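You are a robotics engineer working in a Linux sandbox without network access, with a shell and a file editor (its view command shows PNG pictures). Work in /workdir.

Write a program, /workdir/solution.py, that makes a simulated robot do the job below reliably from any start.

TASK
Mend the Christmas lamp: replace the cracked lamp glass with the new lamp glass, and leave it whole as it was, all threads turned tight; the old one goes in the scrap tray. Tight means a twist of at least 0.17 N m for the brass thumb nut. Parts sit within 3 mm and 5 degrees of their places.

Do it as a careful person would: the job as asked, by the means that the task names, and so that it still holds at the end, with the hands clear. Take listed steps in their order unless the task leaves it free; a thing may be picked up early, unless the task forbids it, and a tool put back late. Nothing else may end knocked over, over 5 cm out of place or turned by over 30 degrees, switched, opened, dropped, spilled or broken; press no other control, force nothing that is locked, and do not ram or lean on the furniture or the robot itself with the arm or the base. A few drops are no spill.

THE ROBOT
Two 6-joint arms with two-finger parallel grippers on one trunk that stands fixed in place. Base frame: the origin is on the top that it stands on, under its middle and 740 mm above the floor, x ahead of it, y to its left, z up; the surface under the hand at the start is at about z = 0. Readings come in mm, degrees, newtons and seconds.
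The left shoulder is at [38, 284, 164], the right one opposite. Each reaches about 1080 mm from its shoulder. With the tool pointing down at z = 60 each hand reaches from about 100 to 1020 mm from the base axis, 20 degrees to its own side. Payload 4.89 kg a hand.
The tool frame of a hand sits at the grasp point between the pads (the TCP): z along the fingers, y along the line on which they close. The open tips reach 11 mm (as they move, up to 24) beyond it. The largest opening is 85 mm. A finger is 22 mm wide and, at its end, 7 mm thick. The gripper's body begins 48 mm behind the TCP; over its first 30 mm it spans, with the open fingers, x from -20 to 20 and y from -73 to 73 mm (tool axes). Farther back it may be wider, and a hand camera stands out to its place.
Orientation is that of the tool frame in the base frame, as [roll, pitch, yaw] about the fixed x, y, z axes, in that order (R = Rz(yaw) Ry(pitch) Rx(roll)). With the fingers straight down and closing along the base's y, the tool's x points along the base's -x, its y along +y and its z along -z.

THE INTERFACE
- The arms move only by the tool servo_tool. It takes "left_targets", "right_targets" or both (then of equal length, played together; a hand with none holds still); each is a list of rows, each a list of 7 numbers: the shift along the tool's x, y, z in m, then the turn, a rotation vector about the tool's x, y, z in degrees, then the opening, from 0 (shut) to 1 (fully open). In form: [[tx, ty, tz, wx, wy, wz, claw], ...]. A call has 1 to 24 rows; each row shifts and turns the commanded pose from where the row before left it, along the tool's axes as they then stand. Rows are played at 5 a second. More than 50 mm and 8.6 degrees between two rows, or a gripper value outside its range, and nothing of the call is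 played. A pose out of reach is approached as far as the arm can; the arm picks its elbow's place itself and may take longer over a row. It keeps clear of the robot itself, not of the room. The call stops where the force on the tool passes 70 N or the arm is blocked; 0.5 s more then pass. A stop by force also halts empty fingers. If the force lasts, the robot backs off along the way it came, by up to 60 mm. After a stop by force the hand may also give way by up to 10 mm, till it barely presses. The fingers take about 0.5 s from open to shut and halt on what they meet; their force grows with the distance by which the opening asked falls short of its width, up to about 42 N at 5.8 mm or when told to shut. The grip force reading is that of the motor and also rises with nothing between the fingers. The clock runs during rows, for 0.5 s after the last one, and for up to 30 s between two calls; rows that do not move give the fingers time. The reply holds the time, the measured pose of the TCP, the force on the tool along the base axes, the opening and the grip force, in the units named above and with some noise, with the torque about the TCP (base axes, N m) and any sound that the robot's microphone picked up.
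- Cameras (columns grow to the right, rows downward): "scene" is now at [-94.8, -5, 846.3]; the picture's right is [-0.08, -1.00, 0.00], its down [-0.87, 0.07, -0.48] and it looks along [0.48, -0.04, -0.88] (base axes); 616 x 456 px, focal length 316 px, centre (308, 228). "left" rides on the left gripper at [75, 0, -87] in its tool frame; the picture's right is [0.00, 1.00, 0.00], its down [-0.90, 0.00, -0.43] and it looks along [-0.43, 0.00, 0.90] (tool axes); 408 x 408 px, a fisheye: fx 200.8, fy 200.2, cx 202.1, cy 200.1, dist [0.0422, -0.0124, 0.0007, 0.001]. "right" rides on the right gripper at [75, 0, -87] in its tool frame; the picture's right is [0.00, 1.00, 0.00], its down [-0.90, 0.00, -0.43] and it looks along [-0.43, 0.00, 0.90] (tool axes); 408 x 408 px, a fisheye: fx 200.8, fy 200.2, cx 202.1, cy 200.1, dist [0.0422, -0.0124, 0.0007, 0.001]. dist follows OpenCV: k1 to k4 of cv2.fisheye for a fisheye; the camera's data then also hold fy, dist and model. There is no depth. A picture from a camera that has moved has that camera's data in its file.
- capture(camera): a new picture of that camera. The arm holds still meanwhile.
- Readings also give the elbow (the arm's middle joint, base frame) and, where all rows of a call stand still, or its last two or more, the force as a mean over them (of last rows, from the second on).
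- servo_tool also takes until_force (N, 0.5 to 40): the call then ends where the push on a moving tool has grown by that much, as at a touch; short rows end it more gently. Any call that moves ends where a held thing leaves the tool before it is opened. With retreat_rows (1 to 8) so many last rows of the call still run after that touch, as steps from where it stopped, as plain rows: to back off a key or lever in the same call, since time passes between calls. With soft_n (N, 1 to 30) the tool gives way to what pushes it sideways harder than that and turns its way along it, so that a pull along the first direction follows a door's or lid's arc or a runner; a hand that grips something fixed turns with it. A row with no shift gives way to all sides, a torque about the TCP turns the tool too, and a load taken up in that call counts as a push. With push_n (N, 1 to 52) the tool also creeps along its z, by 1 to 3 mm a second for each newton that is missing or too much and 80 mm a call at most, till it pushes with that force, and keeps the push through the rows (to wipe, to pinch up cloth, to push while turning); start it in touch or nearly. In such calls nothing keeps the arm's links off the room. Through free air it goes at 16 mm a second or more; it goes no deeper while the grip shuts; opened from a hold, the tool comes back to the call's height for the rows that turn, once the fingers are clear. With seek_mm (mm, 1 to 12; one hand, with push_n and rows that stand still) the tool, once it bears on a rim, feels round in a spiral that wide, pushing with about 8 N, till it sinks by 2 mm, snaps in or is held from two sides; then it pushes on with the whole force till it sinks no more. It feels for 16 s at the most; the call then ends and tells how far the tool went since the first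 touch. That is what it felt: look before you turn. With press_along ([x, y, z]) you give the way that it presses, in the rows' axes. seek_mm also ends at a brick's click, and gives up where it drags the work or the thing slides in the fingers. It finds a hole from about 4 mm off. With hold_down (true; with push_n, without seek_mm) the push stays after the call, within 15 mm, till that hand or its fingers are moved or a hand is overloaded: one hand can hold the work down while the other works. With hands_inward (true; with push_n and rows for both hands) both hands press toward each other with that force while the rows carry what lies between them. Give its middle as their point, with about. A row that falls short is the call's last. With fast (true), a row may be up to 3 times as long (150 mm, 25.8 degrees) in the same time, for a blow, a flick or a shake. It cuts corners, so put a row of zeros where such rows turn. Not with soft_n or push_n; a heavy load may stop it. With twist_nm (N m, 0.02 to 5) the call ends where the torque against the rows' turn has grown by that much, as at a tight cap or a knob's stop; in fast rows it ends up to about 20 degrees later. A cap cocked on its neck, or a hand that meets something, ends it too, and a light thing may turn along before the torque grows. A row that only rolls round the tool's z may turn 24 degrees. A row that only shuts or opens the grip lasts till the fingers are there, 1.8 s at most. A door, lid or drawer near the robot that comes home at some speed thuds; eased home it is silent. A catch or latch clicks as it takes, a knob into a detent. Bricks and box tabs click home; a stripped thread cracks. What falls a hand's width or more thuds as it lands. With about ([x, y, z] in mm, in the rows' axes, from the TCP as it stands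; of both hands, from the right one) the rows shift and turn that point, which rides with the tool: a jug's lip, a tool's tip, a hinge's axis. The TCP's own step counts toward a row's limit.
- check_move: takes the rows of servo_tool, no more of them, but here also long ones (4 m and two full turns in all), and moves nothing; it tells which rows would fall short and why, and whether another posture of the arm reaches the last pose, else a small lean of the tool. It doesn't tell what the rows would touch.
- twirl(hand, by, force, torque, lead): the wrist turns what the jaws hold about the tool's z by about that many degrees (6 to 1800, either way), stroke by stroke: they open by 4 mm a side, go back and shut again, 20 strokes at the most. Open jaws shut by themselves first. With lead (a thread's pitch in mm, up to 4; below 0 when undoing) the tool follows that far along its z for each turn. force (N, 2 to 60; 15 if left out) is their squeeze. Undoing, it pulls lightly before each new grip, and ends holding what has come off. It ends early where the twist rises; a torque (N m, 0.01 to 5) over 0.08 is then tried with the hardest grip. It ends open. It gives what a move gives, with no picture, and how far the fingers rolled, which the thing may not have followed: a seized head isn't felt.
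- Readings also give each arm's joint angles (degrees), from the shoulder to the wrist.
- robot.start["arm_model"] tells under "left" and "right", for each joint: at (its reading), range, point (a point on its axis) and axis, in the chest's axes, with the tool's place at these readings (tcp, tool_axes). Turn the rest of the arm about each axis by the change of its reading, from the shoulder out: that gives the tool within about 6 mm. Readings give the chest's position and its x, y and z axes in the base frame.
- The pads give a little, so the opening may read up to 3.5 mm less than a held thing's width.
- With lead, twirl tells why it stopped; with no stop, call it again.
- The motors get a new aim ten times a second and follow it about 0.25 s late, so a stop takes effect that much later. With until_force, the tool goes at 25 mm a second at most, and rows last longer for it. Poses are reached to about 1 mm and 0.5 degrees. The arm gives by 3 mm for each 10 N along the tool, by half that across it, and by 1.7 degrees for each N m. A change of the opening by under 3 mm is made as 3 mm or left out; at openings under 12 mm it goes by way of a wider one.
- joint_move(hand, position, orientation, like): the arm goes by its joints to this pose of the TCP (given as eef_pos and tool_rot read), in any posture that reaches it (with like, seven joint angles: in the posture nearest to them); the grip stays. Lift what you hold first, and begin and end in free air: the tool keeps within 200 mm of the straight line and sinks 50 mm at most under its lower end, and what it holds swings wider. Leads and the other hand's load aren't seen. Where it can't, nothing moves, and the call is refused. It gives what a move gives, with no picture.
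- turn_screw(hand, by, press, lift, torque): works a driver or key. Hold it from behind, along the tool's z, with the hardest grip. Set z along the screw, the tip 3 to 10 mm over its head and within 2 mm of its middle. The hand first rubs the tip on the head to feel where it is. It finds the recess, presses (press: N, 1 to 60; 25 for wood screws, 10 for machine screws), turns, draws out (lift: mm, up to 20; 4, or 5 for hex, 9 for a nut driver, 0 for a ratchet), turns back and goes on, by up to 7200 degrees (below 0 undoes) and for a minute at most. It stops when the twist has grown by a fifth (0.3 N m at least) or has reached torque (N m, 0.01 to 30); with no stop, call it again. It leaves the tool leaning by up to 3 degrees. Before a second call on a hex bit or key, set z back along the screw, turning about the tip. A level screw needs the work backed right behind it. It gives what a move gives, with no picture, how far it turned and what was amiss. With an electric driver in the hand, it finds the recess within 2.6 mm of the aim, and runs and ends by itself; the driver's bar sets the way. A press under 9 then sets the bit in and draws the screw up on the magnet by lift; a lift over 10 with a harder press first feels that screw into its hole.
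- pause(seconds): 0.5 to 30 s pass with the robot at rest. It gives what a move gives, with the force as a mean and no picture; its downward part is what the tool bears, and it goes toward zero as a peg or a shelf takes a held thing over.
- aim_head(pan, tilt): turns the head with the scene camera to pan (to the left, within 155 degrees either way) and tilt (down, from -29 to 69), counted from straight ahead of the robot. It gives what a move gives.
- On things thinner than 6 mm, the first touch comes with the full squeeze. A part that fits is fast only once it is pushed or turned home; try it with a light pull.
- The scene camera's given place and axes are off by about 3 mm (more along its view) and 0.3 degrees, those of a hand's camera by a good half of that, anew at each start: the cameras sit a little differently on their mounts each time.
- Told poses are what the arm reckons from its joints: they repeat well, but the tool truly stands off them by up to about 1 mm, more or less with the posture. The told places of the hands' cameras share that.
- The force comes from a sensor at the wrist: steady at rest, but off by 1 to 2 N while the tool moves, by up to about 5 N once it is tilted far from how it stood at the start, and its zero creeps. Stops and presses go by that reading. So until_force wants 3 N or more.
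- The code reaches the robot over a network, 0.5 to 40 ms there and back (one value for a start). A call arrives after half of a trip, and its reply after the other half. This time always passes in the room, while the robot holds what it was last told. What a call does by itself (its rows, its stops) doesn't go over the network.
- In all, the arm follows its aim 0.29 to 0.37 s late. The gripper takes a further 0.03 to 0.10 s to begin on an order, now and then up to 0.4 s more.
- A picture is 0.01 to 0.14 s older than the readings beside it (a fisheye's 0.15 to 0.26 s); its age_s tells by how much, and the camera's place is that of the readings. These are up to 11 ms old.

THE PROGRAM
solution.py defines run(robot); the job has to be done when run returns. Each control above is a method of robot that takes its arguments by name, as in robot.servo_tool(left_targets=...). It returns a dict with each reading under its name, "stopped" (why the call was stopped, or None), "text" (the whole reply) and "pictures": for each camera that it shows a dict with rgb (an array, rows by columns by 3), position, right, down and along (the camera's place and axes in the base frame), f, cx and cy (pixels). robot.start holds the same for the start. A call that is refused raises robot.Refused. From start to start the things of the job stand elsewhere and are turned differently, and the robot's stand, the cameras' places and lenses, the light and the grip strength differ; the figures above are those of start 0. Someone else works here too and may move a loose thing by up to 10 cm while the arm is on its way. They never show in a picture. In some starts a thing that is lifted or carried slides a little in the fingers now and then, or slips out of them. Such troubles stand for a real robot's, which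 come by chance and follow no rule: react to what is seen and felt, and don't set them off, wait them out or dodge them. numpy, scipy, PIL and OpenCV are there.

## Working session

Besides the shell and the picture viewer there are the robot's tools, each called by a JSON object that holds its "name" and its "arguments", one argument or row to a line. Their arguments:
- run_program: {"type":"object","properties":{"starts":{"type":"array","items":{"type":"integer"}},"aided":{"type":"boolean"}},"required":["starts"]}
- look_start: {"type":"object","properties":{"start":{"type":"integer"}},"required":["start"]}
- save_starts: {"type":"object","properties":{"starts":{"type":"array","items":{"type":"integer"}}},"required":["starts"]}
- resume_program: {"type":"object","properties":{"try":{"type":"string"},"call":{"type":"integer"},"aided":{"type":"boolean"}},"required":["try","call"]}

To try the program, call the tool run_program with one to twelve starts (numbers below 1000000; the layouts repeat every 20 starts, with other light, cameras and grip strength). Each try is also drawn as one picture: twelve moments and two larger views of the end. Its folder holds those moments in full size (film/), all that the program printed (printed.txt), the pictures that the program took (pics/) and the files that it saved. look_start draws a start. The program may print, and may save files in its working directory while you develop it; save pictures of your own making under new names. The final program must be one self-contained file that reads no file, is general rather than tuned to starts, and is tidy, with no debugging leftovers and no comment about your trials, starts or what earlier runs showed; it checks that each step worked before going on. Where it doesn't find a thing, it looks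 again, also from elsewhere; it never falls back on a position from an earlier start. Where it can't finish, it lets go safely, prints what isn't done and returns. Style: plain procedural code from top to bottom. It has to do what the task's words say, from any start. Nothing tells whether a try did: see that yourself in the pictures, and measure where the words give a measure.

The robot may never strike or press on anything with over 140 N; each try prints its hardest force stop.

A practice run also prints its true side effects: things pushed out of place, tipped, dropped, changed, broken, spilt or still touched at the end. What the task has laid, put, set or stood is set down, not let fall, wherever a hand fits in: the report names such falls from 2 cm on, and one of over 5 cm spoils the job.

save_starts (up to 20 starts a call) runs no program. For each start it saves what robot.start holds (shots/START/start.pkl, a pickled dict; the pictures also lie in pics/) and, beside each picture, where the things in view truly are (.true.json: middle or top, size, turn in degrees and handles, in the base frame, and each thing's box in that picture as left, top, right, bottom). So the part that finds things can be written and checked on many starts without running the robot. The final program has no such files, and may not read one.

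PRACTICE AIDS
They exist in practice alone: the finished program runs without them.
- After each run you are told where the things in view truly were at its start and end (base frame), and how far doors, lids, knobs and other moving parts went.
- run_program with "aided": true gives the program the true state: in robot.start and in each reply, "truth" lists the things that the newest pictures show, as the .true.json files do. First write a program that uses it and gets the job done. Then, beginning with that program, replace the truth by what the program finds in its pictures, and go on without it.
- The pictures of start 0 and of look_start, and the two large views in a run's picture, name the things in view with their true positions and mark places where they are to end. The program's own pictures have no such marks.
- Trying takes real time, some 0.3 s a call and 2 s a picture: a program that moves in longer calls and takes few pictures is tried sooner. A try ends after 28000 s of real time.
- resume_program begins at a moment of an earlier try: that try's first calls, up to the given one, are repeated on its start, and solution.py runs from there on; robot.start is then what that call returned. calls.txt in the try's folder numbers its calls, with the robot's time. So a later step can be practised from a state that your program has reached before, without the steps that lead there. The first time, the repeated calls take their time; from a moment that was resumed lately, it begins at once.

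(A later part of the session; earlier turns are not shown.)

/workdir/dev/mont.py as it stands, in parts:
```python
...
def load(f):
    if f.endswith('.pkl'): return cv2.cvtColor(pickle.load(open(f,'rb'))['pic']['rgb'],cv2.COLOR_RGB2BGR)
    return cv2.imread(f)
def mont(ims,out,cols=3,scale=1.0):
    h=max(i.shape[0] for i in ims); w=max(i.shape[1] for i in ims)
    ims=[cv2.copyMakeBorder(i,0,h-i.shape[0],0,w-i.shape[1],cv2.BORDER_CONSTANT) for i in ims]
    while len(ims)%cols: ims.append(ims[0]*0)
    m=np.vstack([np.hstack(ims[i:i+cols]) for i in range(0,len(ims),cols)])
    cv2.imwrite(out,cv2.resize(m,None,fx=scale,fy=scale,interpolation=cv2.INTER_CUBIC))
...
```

View /workdir/pics/v1.png

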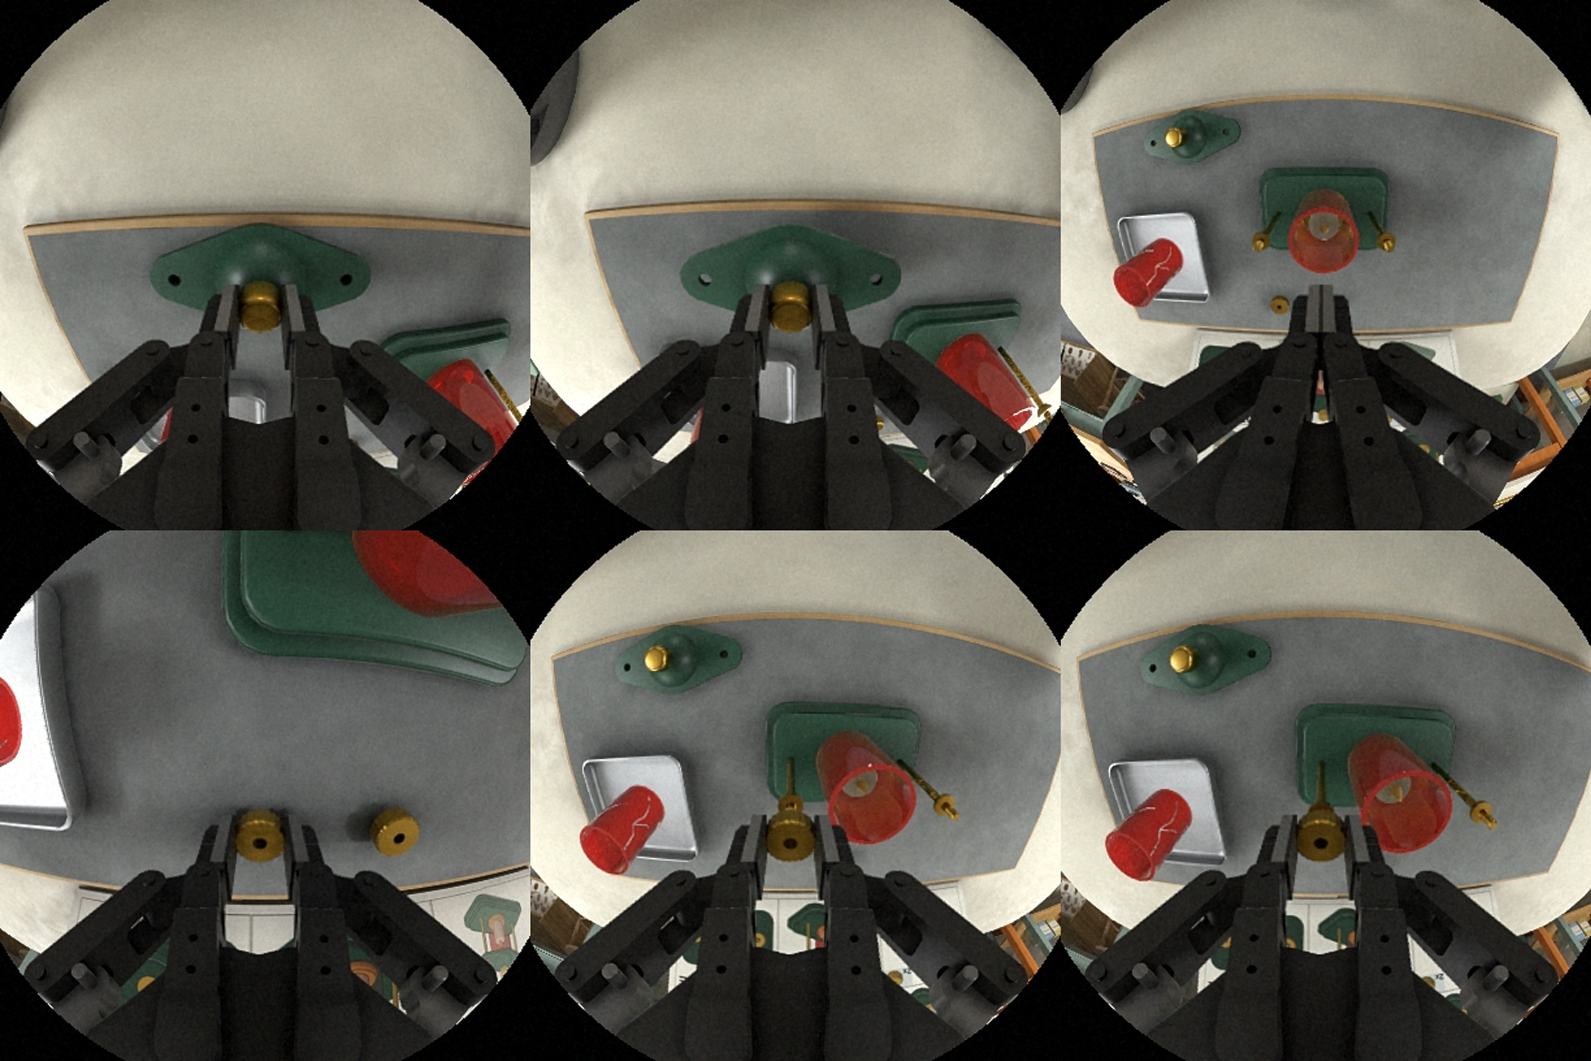

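```bash
cd /workdir; ls; ls dev runs shots; cat dev/base.py; cat dev/geo.py; nproc; free -g
```

```text
dev
pics
runs
shots
solution.py
start0
dev:
base.py
geo.py
mont.py

runs:
002_start0
003_start0
004_start0
005_start0
005_start1
006_start0
007_start0
008_start0
009_start0
010_start0

shots:
0
1
10
11
12
13
14
15
16
17
18
19
2
3
4
5
6
7
8
9
import numpy as np, cv2, pickle
from scipy.spatial.transform import Rotation as Rot

S = {}

def note(r):
    S['r'] = r
    return r

def pose(h):
    r = S['r']
    return np.array(r[h + '_eef_pos'], float), Rot.from_euler('xyz', r[h + '_tool_rot'], degrees=True).as_matrix()

def down(yaw=0.0, lean=0.0):
    """fingers down; yaw about base z; lean about tool y"""
    return Rot.from_euler('z', yaw, degrees=True).as_matrix() @ np.diag([-1., 1, -1]) @ Rot.from_euler('y', lean, degrees=True).as_matrix()

def rows_to(p0, R0, p1, R1, claw, step=40., turn=8.):
    rv = Rot.from_matrix(R0.T @ R1).as_rotvec()
    n = int(max(1, np.ceil(np.linalg.norm(p1 - p0) / step), np.ceil(np.degrees(np.linalg.norm(rv)) / turn)))
    rows = []
    for i in range(n):
        R = R0 @ Rot.from_rotvec(rv * i / n).as_matrix()
        rows.append([*(R.T @ (p1 - p0) / n / 1000), *np.degrees(rv / n), claw])
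    return [[float(v) for v in r] for r in rows]

def go(robot, h, p, R, claw, step=40., **kw):
    p0, R0 = pose(h)
    rows = rows_to(p0, R0, np.array(p, float), R, claw, step)
    for i in range(0, len(rows), 24):
        r = note(robot.servo_tool(**{h + '_targets': rows[i:i + 24]}, **kw))
    return r

def snap(robot, cam, name):
    r = robot.capture(camera=cam)
    p = r['pictures'][cam]
    pickle.dump({'pic': p, 'truth': r.get('truth'), 'r': {k: v for k, v in S['r'].items() if k != 'pictures'}}, open(name + '.pkl', 'wb'))
    return r

def truth(r, name):
    t = r['truth']
    if isinstance(t, dict): t = t['things']
    return [x for x in t if x['name'] == name and 'centre' in x]

def brief(r, h='right', tag=''):
    keep = [l for l in r['text'].split('\n') if not l.startswith(('left', 'right', 'chest', 'head'))]
    print(tag, '|', ' '.join(keep), '| p', r.get(h + '_eef_pos'), 'r', r.get(h + '_tool_rot'), 'F', r.get(h + '_force'), 'T', r.get(h + '_wrist_torque'), 'o', r.get(h + '_opening'), 'g', r.get(h + '_grasp_force'), 'st', r['stopped'])

def tr(robot, cam='right', name=None, which=('brass', 'roof', 'foot')):
    r = snap(robot, cam, name) if name else robot.capture(camera=cam)
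    for t in r['truth']:
        if 'centre' in t and any(w in t['name'] for w in which):
            print('    T', t['name'], t['centre'], t['yaw'], t['tilt'], t['foot_top_z'], {k: v for k, v in t.items() if k not in ('name', 'centre', 'yaw', 'tilt', 'foot_top_z', 'size')})

def still(robot, h, claw, n=1, **kw):
    return note(robot.servo_tool(**{h + '_targets': [[0, 0, 0, 0, 0, 0, claw]] * n}, **kw))

def servo(robot, h, rows, **kw):
    return note(robot.servo_tool(**{h + '_targets': [[float(v) for v in r] for r in rows]}, **kw))

def roll(robot, h, deg, claw, dz=0., pre=0, **kw):
    n = int(np.ceil(abs(deg) / 24))
    rows = [[0, 0, 0, 0, 0, 0, claw]] * pre + [[0, 0, dz / 1000 / n, 0, 0, deg / n, claw]] * n
    return servo(robot, h, rows, **kw)

def j7(h): return S['r'][h + '_joint angles'][6]
def near(r, name, p):
    return min(truth(r, name), key=lambda t: np.linalg.norm(np.array(t['centre'])[:2] - np.array(p)[:2]))
def turn_to(robot, h, yaw, claw):
    want = S['r'][h + '_joint angles'][0] - yaw
    if abs(want - j7(h)) > 10: roll(robot, h, want - j7(h), claw)
import numpy as np, cv2, pickle
def project(pic, P):
    P=np.asarray(P,float)
    d=P-np.asarray(pic['position'])
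    x=d@np.asarray(pic['right']); y=d@np.asarray(pic['down']); z=d@np.asarray(pic['along'])
    if pic.get('model')=='fisheye':
        r=np.hypot(x,y); t=np.arctan2(r,z); k=pic['dist']
        td=t*(1+k[0]*t**2+k[1]*t**4+k[2]*t**6+k[3]*t**8)
        s=td/np.maximum(r,1e-9)
        return np.stack([pic['cx']+pic['f']*s*x, pic['cy']+pic['fy']*s*y],-1)
    return np.stack([pic['cx']+pic['f']*x/z, pic['cy']+pic['f']*y/z],-1)
def plane(pic, o, u, v, wu, wv, res):
    a=np.arange(-wu,wu+1e-6,res); b=np.arange(-wv,wv+1e-6,res)
    P=np.asarray(o,float)+a[None,:,None]*np.asarray(u,float)+b[:,None,None]*np.asarray(v,float)
    uv=project(pic,P).astype(np.float32)
    return cv2.remap(pic['rgb'],uv[...,0],uv[...,1],cv2.INTER_CUBIC)
def grid(im,o0,o1,wu,wv,res,step=10,su=1,sv=1):
    im=im.copy(); ov=im.copy()
    for a in np.arange(np.ceil((o0-wu)/step)*step,o0+wu,step):
        x=int(round((su*(a-o0)+wu)/res)); cv2.line(ov,(x,0),(x,im.shape[0]),(0,255,255),1); cv2.putText(im,'%d'%a,(x,12),0,.4,(255,255,0),1)
    for a in np.arange(np.ceil((o1-wv)/step)*step,o1+wv,step):
        y=int(round((sv*(a-o1)+wv)/res)); cv2.line(ov,(0,y),(im.shape[1],y),(0,255,255),1); cv2.putText(im,'%d'%a,(0,y),0,.4,(255,255,0),1)
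    return cv2.addWeighted(im,.8,ov,.2,0)
def save(f,im): cv2.imwrite(f,cv2.cvtColor(im,cv2.COLOR_RGB2BGR))
def L(f): return pickle.load(open(f,'rb'))
2
               total        used        free      shared  buff/cache   available
Mem:               3           0           3           0           0           3
Swap:              0           0           0
```

```bash
cd /workdir; cat solution.py | sed -n 100,300p; ls shots/0 shots/0/pics; cat shots/0/pics/*scene.true.json
```

```text
    OP, CL = 33 / 85, 21 / 85
    P = np.array([445.5, -80, 0])
    W = 'brass thumb nut'
    go(robot, h, P + [0, 0, 200], down(0), .5)
    for i in range(4):
        go(robot, h, P + [0, 0, 60], down(0), .5)
        go(robot, h, P + [0, 0, 36], down(0), .5)
        rep('grip', still(robot, h, CL, 3), 'na%d' % i, W)
        r = go(robot, h, P + [0, 0, 70], down(0), CL, step=10); rep('lift', r, 'nb%d' % i, W)
        if r[h + '_opening'] > 23: break
    go(robot, h, P + [0, 0, 200], down(0), CL)
    N = L + [0, -50, 0]
    rep('over', go(robot, h, N + [0, 0, 200], down(0), CL), 'nc', W)
    for k, (dx, dy) in enumerate([(0, 0), (1, 0), (-1, 0), (2, 0), (-2, 0), (0, 2), (0, -2), (3, 0), (-3, 0), (0, 4), (0, 0)]):
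        go(robot, h, N + [dx, dy, 172], down(0), CL)
        rep('over %s' % ((dx, dy),), go(robot, h, N + [dx, dy, 162], down(0), CL), 'nd%d' % k, W)
        rep('   set', servo(robot, h, [[0, 0, .001, 0, 0, 0, CL]] * 14, until_force=4), 'ne%d' % k, W)
        if k < 10: servo(robot, h, [[0, 0, -.005, 0, 0, 0, CL]] * 2)
shots/0:
pics
start.pkl

shots/0/pics:
000_left.json
000_left.png
000_left.true.json
000_right.json
000_right.png
000_right.true.json
000_scene.json
000_scene.png
000_scene.true.json
{"time_s": 0.0, "things": [{"name": "new lamp glass", "centre": [347.0, 238.0, 52.0], "size": [56.0, 56.0, 85.0], "yaw": -175.0, "tilt": 0, "foot_top_z": [9.0, 94.0], "box": [195, 219, 223, 250]}, {"name": "lamp roof", "centre": [315.0, -20.0, 135.0], "size": [132.0, 65.0, 39.0], "yaw": -90.0, "tilt": 0, "foot_top_z": [116.0, 155.0], "box": [276, 216, 326, 238]}, {"name": "brass thumb nut", "centre": [315.0, 30.0, 128.0], "size": [25.0, 25.0, 15.0], "yaw": -90.0, "tilt": 0, "foot_top_z": [121.0, 136.0], "box": [276, 221, 286, 231]}, {"name": "brass thumb nut", "centre": [315.0, -70.0, 128.0], "size": [25.0, 25.0, 15.0], "yaw": -90.0, "tilt": 0, "foot_top_z": [121.0, 136.0], "box": [315, 218, 325, 228]}, {"name": "cracked lamp glass", "centre": [315.0, -20.0, 74.0], "size": [56.0, 56.0, 85.0], "yaw": -90.0, "tilt": 0, "foot_top_z": [31.0, 116.0], "box": [291, 235, 311, 250]}, {"name": "scrap tray", "top": [375.0, -240.0, 13.0], "size": [124.0, 124.0], "yaw": -90.0}, {"name": "scrap tray", "centre": [375.0, -240.0, 19.0], "size": [130.0, 130.0, 20.0], "yaw": -90.0, "tilt": 0, "foot_top_z": [9.0, 29.0], "box": [349, 200, 398, 242]}, {"name": "lamp leaflet", "centre": [610.0, -20.0, 133.0], "size": [420.0, 193.0, 265.0], "yaw": -90.0, "tilt": 0, "foot_top_z": [0.0, 265.0], "box":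 [217, 88, 365, 195]}, {"name": "lamp foot", "centre": [315.0, -20.0, 70.0], "size": [148.0, 98.0, 122.0], "yaw": -90.0, "tilt": 0, "foot_top_z": [9.0, 131.0], "box": [276, 222, 328, 261]}, {"name": "grey project board", "centre": [345.0, -20.0, 5.0], "size": [660.0, 320.0, 9.0], "yaw": -90.0, "tilt": 0, "foot_top_z": [0.0, 9.0], "box": [183, 186, 422, 297]}]}
```

```bash
cd /workdir; cat dev/mont.py; python3 dev/mont.py pics/m_scene.png 3 1 shots/{0,1,2,3,4,5}/pics/000_scene.png; ls runs/002_start0 runs/006_start0 runs/007_start0 runs/008_start0 runs/010_start0
```

```text
import sys,cv2,numpy as np,pickle
def load(f):
    if f.endswith('.pkl'): return cv2.cvtColor(pickle.load(open(f,'rb'))['pic']['rgb'],cv2.COLOR_RGB2BGR)
    return cv2.imread(f)
def mont(ims,out,cols=3,scale=1.0):
    h=max(i.shape[0] for i in ims); w=max(i.shape[1] for i in ims)
    ims=[cv2.copyMakeBorder(i,0,h-i.shape[0],0,w-i.shape[1],cv2.BORDER_CONSTANT) for i in ims]
    while len(ims)%cols: ims.append(ims[0]*0)
    m=np.vstack([np.hstack(ims[i:i+cols]) for i in range(0,len(ims),cols)])
    cv2.imwrite(out,cv2.resize(m,None,fx=scale,fy=scale,interpolation=cv2.INTER_CUBIC))
if __name__=='__main__':
    mont([load(f) for f in sys.argv[4:]],sys.argv[1],int(sys.argv[2]),float(sys.argv[3]))
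runs/002_start0:
a0.pkl
a1.pkl
a2.pkl
a3.pkl
a4.pkl
a5.pkl
a6.pkl
a7.pkl
a8.pkl
a9.pkl
calls.txt
film
film.png
pics
printed.txt
solution.py

runs/006_start0:
calls.txt
film
film.png
n0_a.pkl
n0_b.pkl
n0_c.pkl
n0_d.pkl
n0_e.pkl
n0_f.pkl
n0_g.pkl
n1_a.pkl
n1_b.pkl
n1_c.pkl
n1_d.pkl
n1_e.pkl
n1_f.pkl
n1_g.pkl
pics
printed.txt
side_nut.pkl
solution.py

runs/007_start0:
calls.txt
f_a.pkl
f_b.pkl
f_c.pkl
f_d.pkl
f_e.pkl
film
film.png
g_a.pkl
g_b.pkl
g_c.pkl
g_d.pkl
g_e.pkl
g_f.pkl
g_g.pkl
g_h.pkl
g_i.pkl
g_j.pkl
pics
printed.txt
r_a.pkl
r_b.pkl
r_c.pkl
r_d.pkl
r_e.pkl
r_f.pkl
r_g.pkl
r_h.pkl
side_post.pkl
side_roof.pkl
solution.py

runs/008_start0:
calls.txt
film
film.png
ng_a.pkl
ng_b.pkl
ng_c.pkl
ng_d.pkl
ng_e.pkl
ng_f.pkl
ng_g.pkl
ng_h.pkl
ng_i.pkl
nn_a.pkl
nn_b.pkl
nn_c.pkl
nn_d.pkl
nn_e.pkl
nn_f.pkl
nn_g.pkl
nn_h.pkl
nn_i.pkl
pics
printed.txt
rr_a.pkl
rr_b.pkl
rr_c.pkl
rr_d.pkl
rr_e.pkl
rr_f.pkl
rr_g.pkl
solution.py

runs/010_start0:
calls.txt
film
film.png
na0.pkl
nb0.pkl
nc.pkl
nd0.pkl
nd1.pkl
nd10.pkl
nd2.pkl
nd3.pkl
nd4.pkl
nd5.pkl
nd6.pkl
nd7.pkl
nd8.pkl
nd9.pkl
ne0.pkl
ne1.pkl
ne10.pkl
ne2.pkl
ne3.pkl
ne4.pkl
ne5.pkl
ne6.pkl
ne7.pkl
ne8.pkl
ne9.pkl
p0.pkl
p1.pkl
p2.pkl
pics
printed.txt
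ra0.pkl
rb0.pkl
rc.pkl
rd0.pkl
rd1.pkl
rd10.pkl
rd2.pkl
rd3.pkl
rd4.pkl
rd5.pkl
rd6.pkl
rd7.pkl
rd8.pkl
rd9.pkl
re0.pkl
re1.pkl
re10.pkl
re2.pkl
re3.pkl
re4.pkl
re5.pkl
re6.pkl
re7.pkl
re8.pkl
re9.pkl
rf.pkl
solution.py
```

View /workdir/pics/m_scene.png

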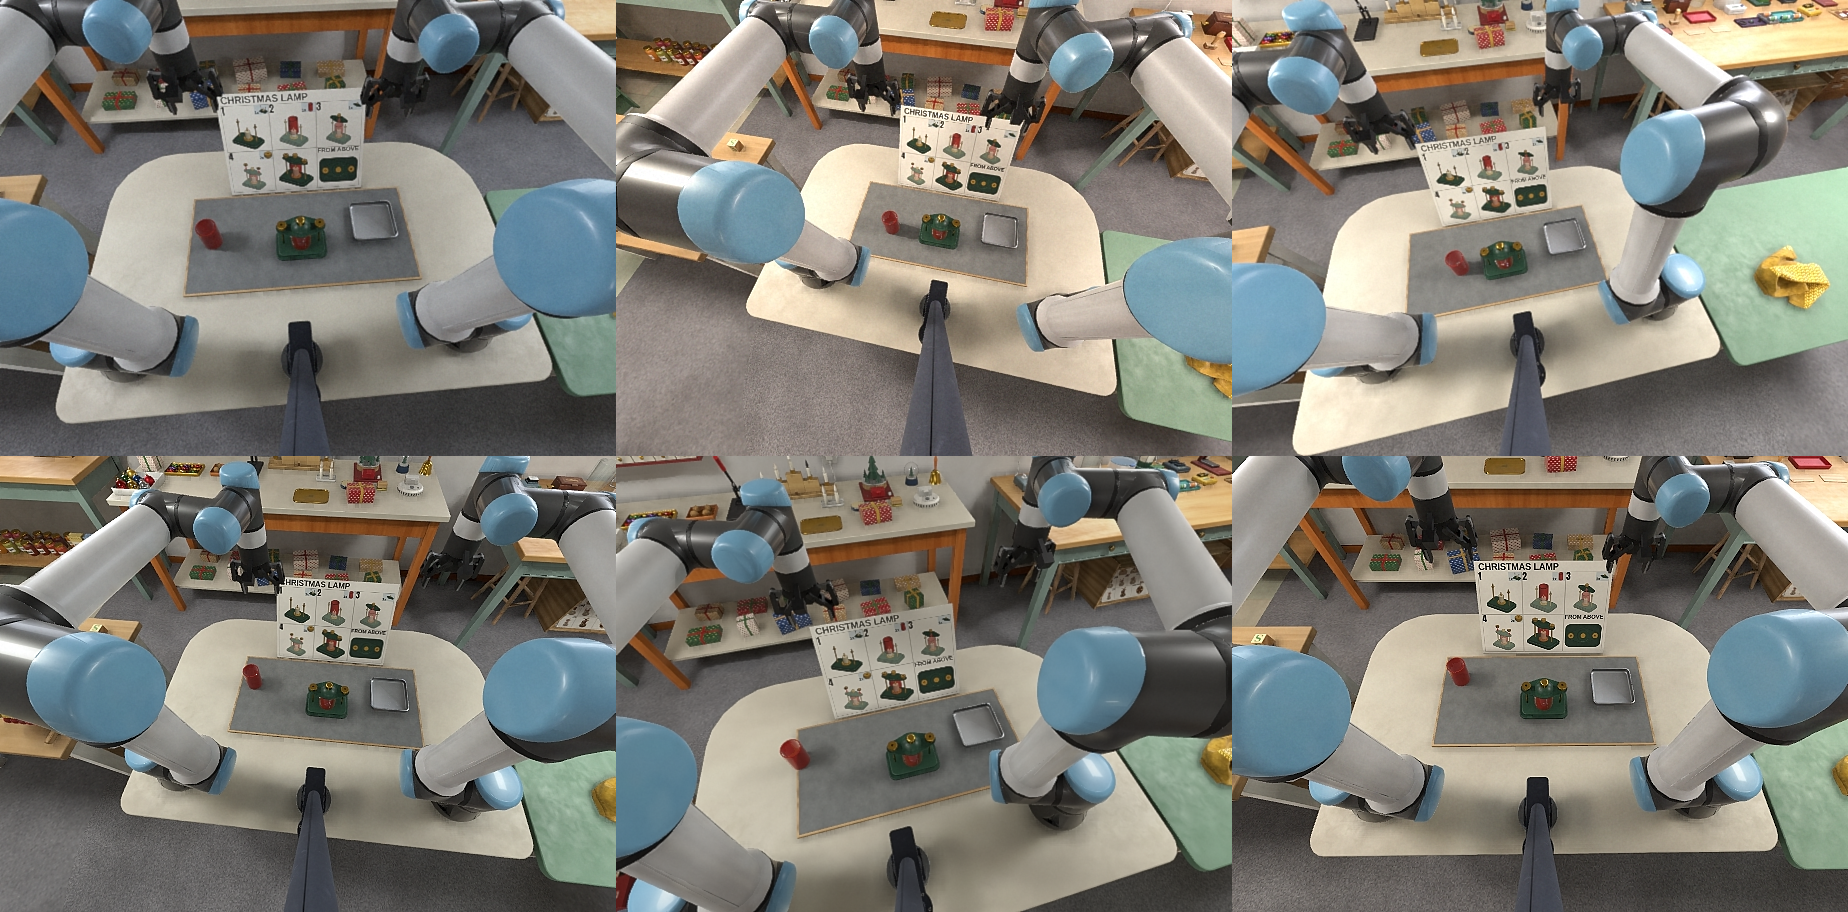

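```bash
cd /workdir; python3 dev/mont.py pics/m_a.png 4 1.1 runs/002_start0/a{0,1,2,3,4,5,6,7,8,9}.pkl runs/006_start0/n0_a.pkl runs/006_start0/n0_b.pkl; python3 - <<'E'
import pickle
for f in ['002_start0/a%d'%i for i in range(10)]+['006_start0/n0_a','006_start0/n0_b']:
    d=pickle.load(open('runs/%s.pkl'%f,'rb')); print(f,d['r']['right_eef_pos'],d['r']['right_tool_rot'])
E
```

```text
002_start0/a0 [314.0, -20.5, 260.1] [-179.8, 0.0, -179.9]
002_start0/a1 [315.9, -19.9, 190.4] [-180.0, -0.1, -179.9]
002_start0/a2 [314.8, -69.4, 174.8] [179.8, 0.0, -179.9]
002_start0/a3 [315.3, -70.4, 174.5] [179.9, -0.1, -89.8]
002_start0/a4 [444.9, -20.5, 250.2] [-180.0, 29.5, 179.7]
002_start0/a5 [444.7, 80.2, 249.7] [179.9, 30.3, -179.9]
002_start0/a6 [445.1, -120.0, 249.8] [179.7, 29.9, 179.8]
002_start0/a7 [315.2, -149.9, 110.0] [180.0, 25.2, -90.4]
002_start0/a8 [224.6, -19.2, 110.3] [179.6, 24.7, 179.6]
002_start0/a9 [214.4, -20.1, 250.2] [179.9, 0.3, -180.0]
006_start0/n0_a [314.9, -70.4, 199.8] [-179.8, 0.0, 180.0]
006_start0/n0_b [315.1, -69.7, 170.5] [180.0, 0.0, 180.0]
```

View /workdir/pics/m_a.png

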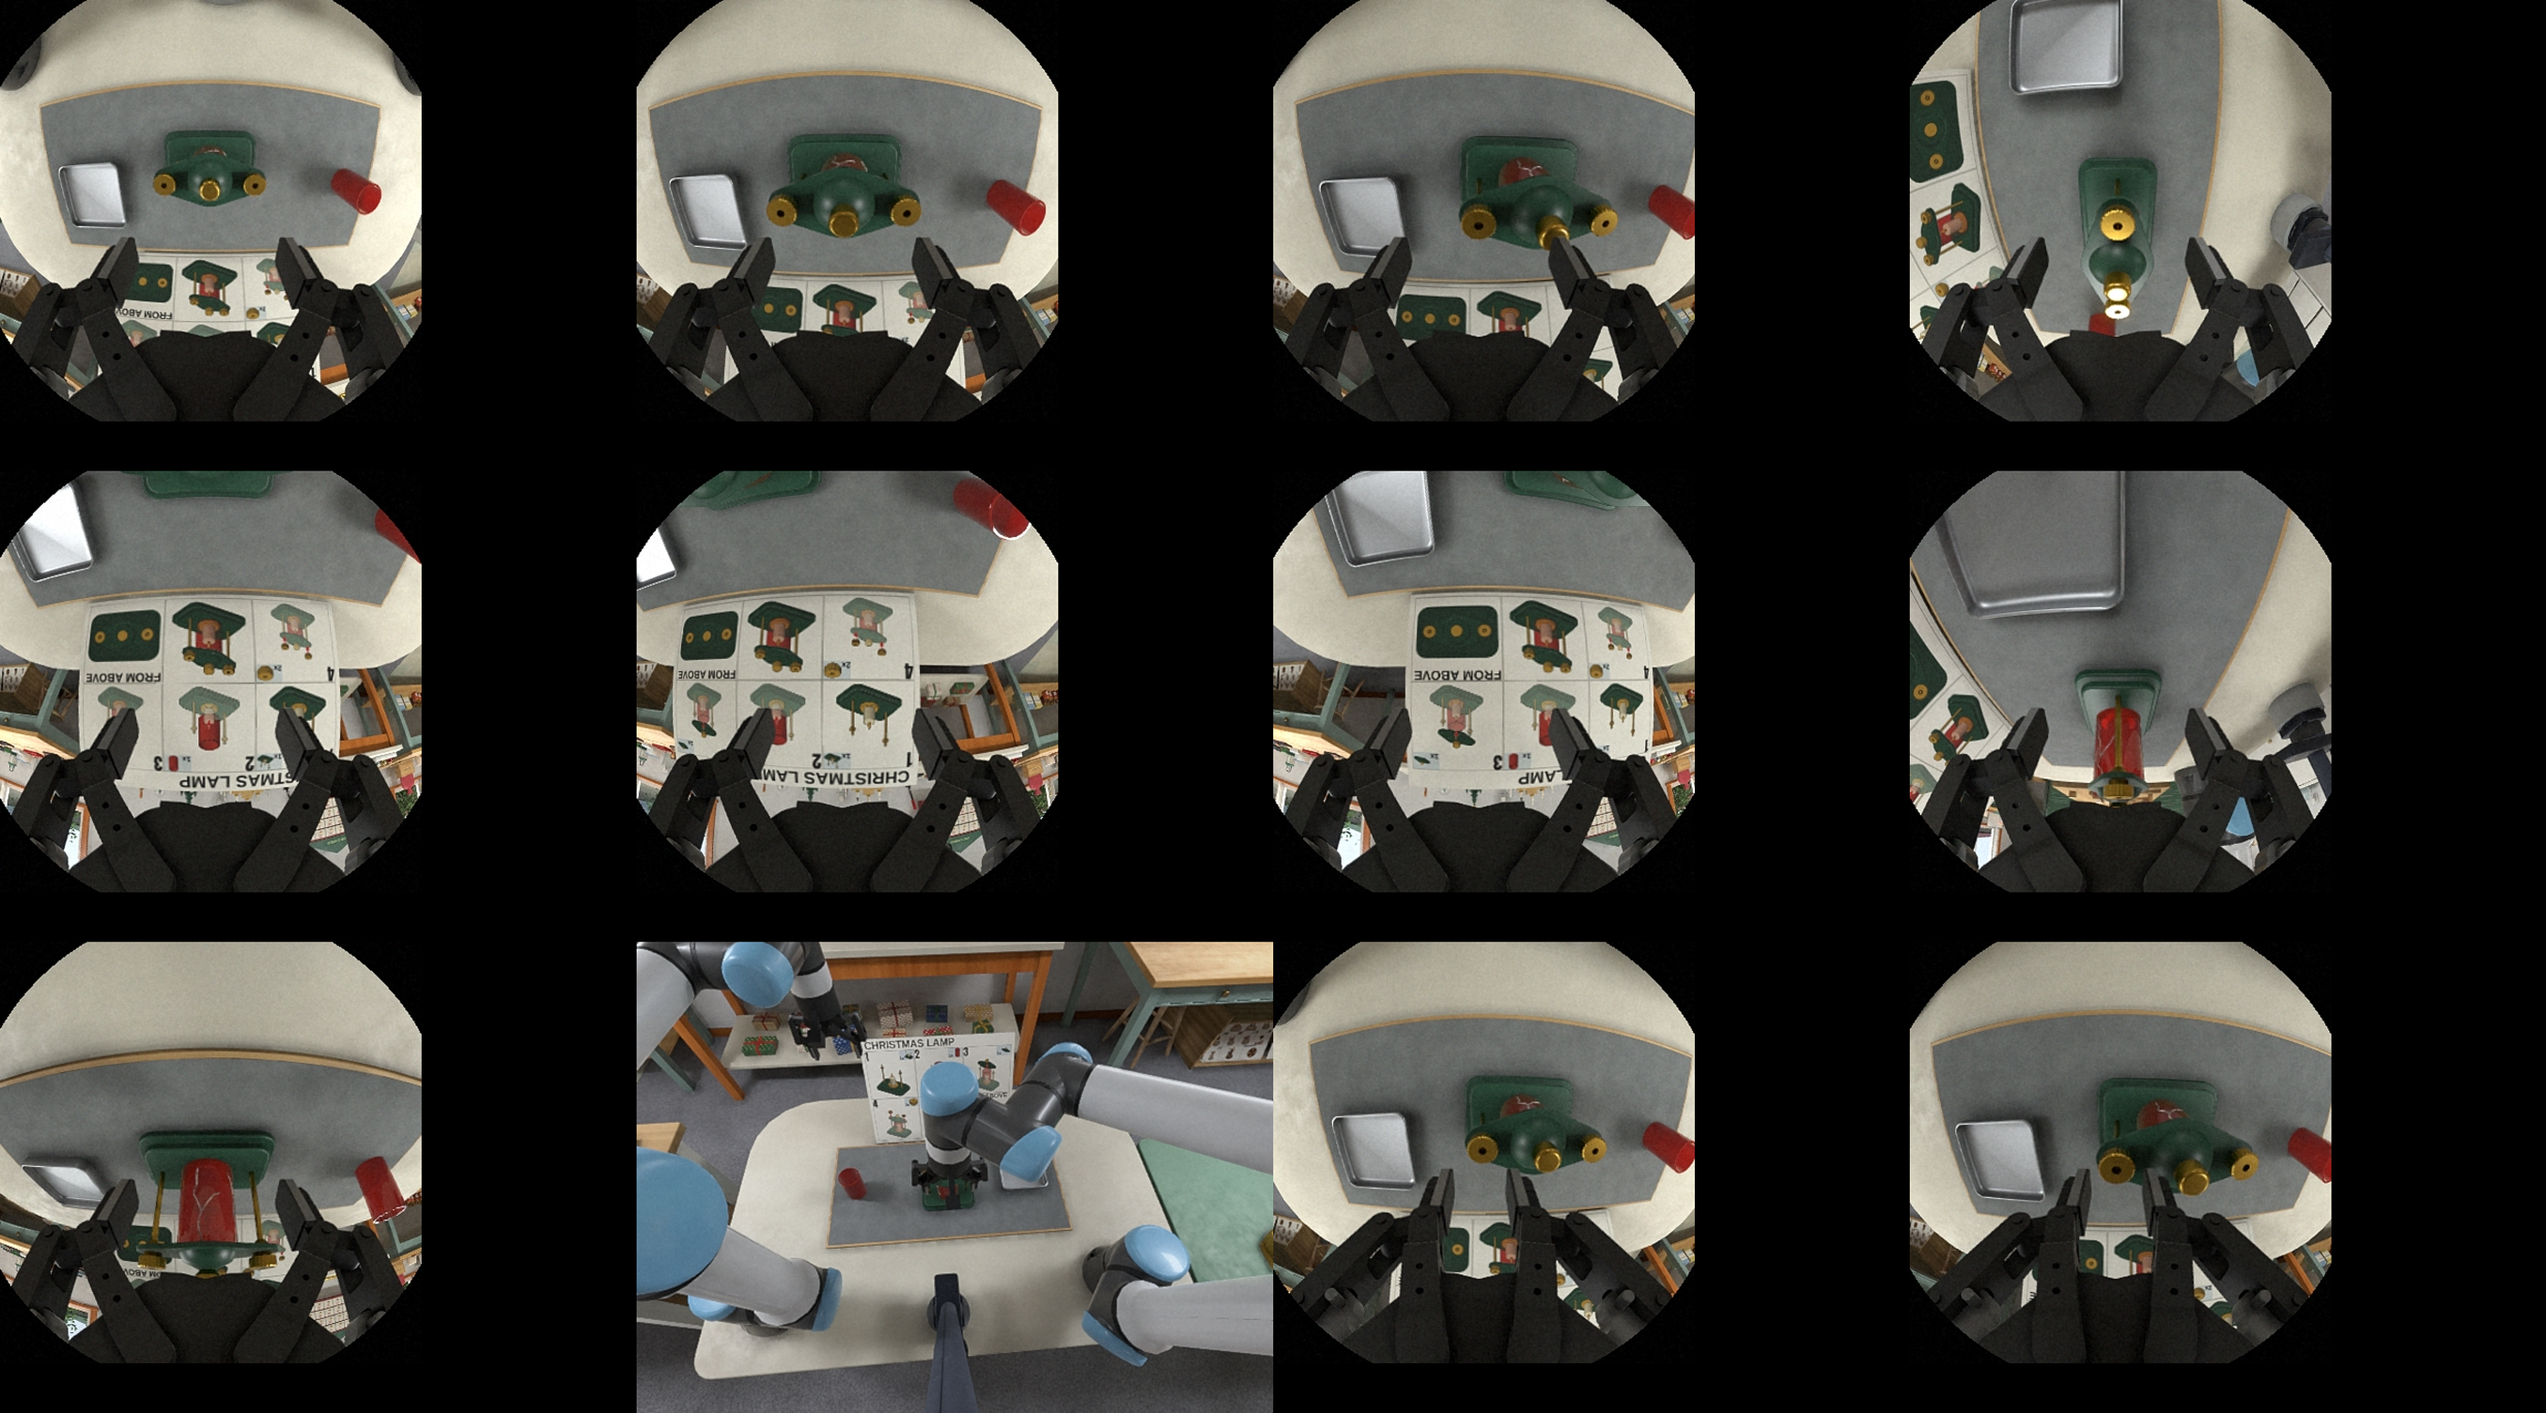

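```bash
cd /workdir; python3 - <<'E'
import pickle,cv2,numpy as np,sys
sys.path.insert(0,'dev')
from mont import *
fs=['007_start0/r_%s'%c for c in 'aceg']+['007_start0/g_%s'%c for c in 'acdfh']+['007_start0/f_%s'%c for c in 'abc']+['008_start0/ng_%s'%c for c in 'bdfg']+['010_start0/'+c for c in ('rb0','rc','na0','nc')]
ims=[]
for f in fs:
    d=pickle.load(open('runs/%s.pkl'%f,'rb')); 
    im=cv2.cvtColor(d['pic']['rgb'],cv2.COLOR_RGB2BGR)[40:330,40:368].copy()
    cv2.putText(im,f.split('/')[1]+' '+' '.join('%.0f'%v for v in d['r']['right_eef_pos']),(5,15),0,.5,(0,0,255),1)
    ims.append(im)
mont(ims,'pics/m_b.png',5,1.2)
E
```

```text
(no output)
```

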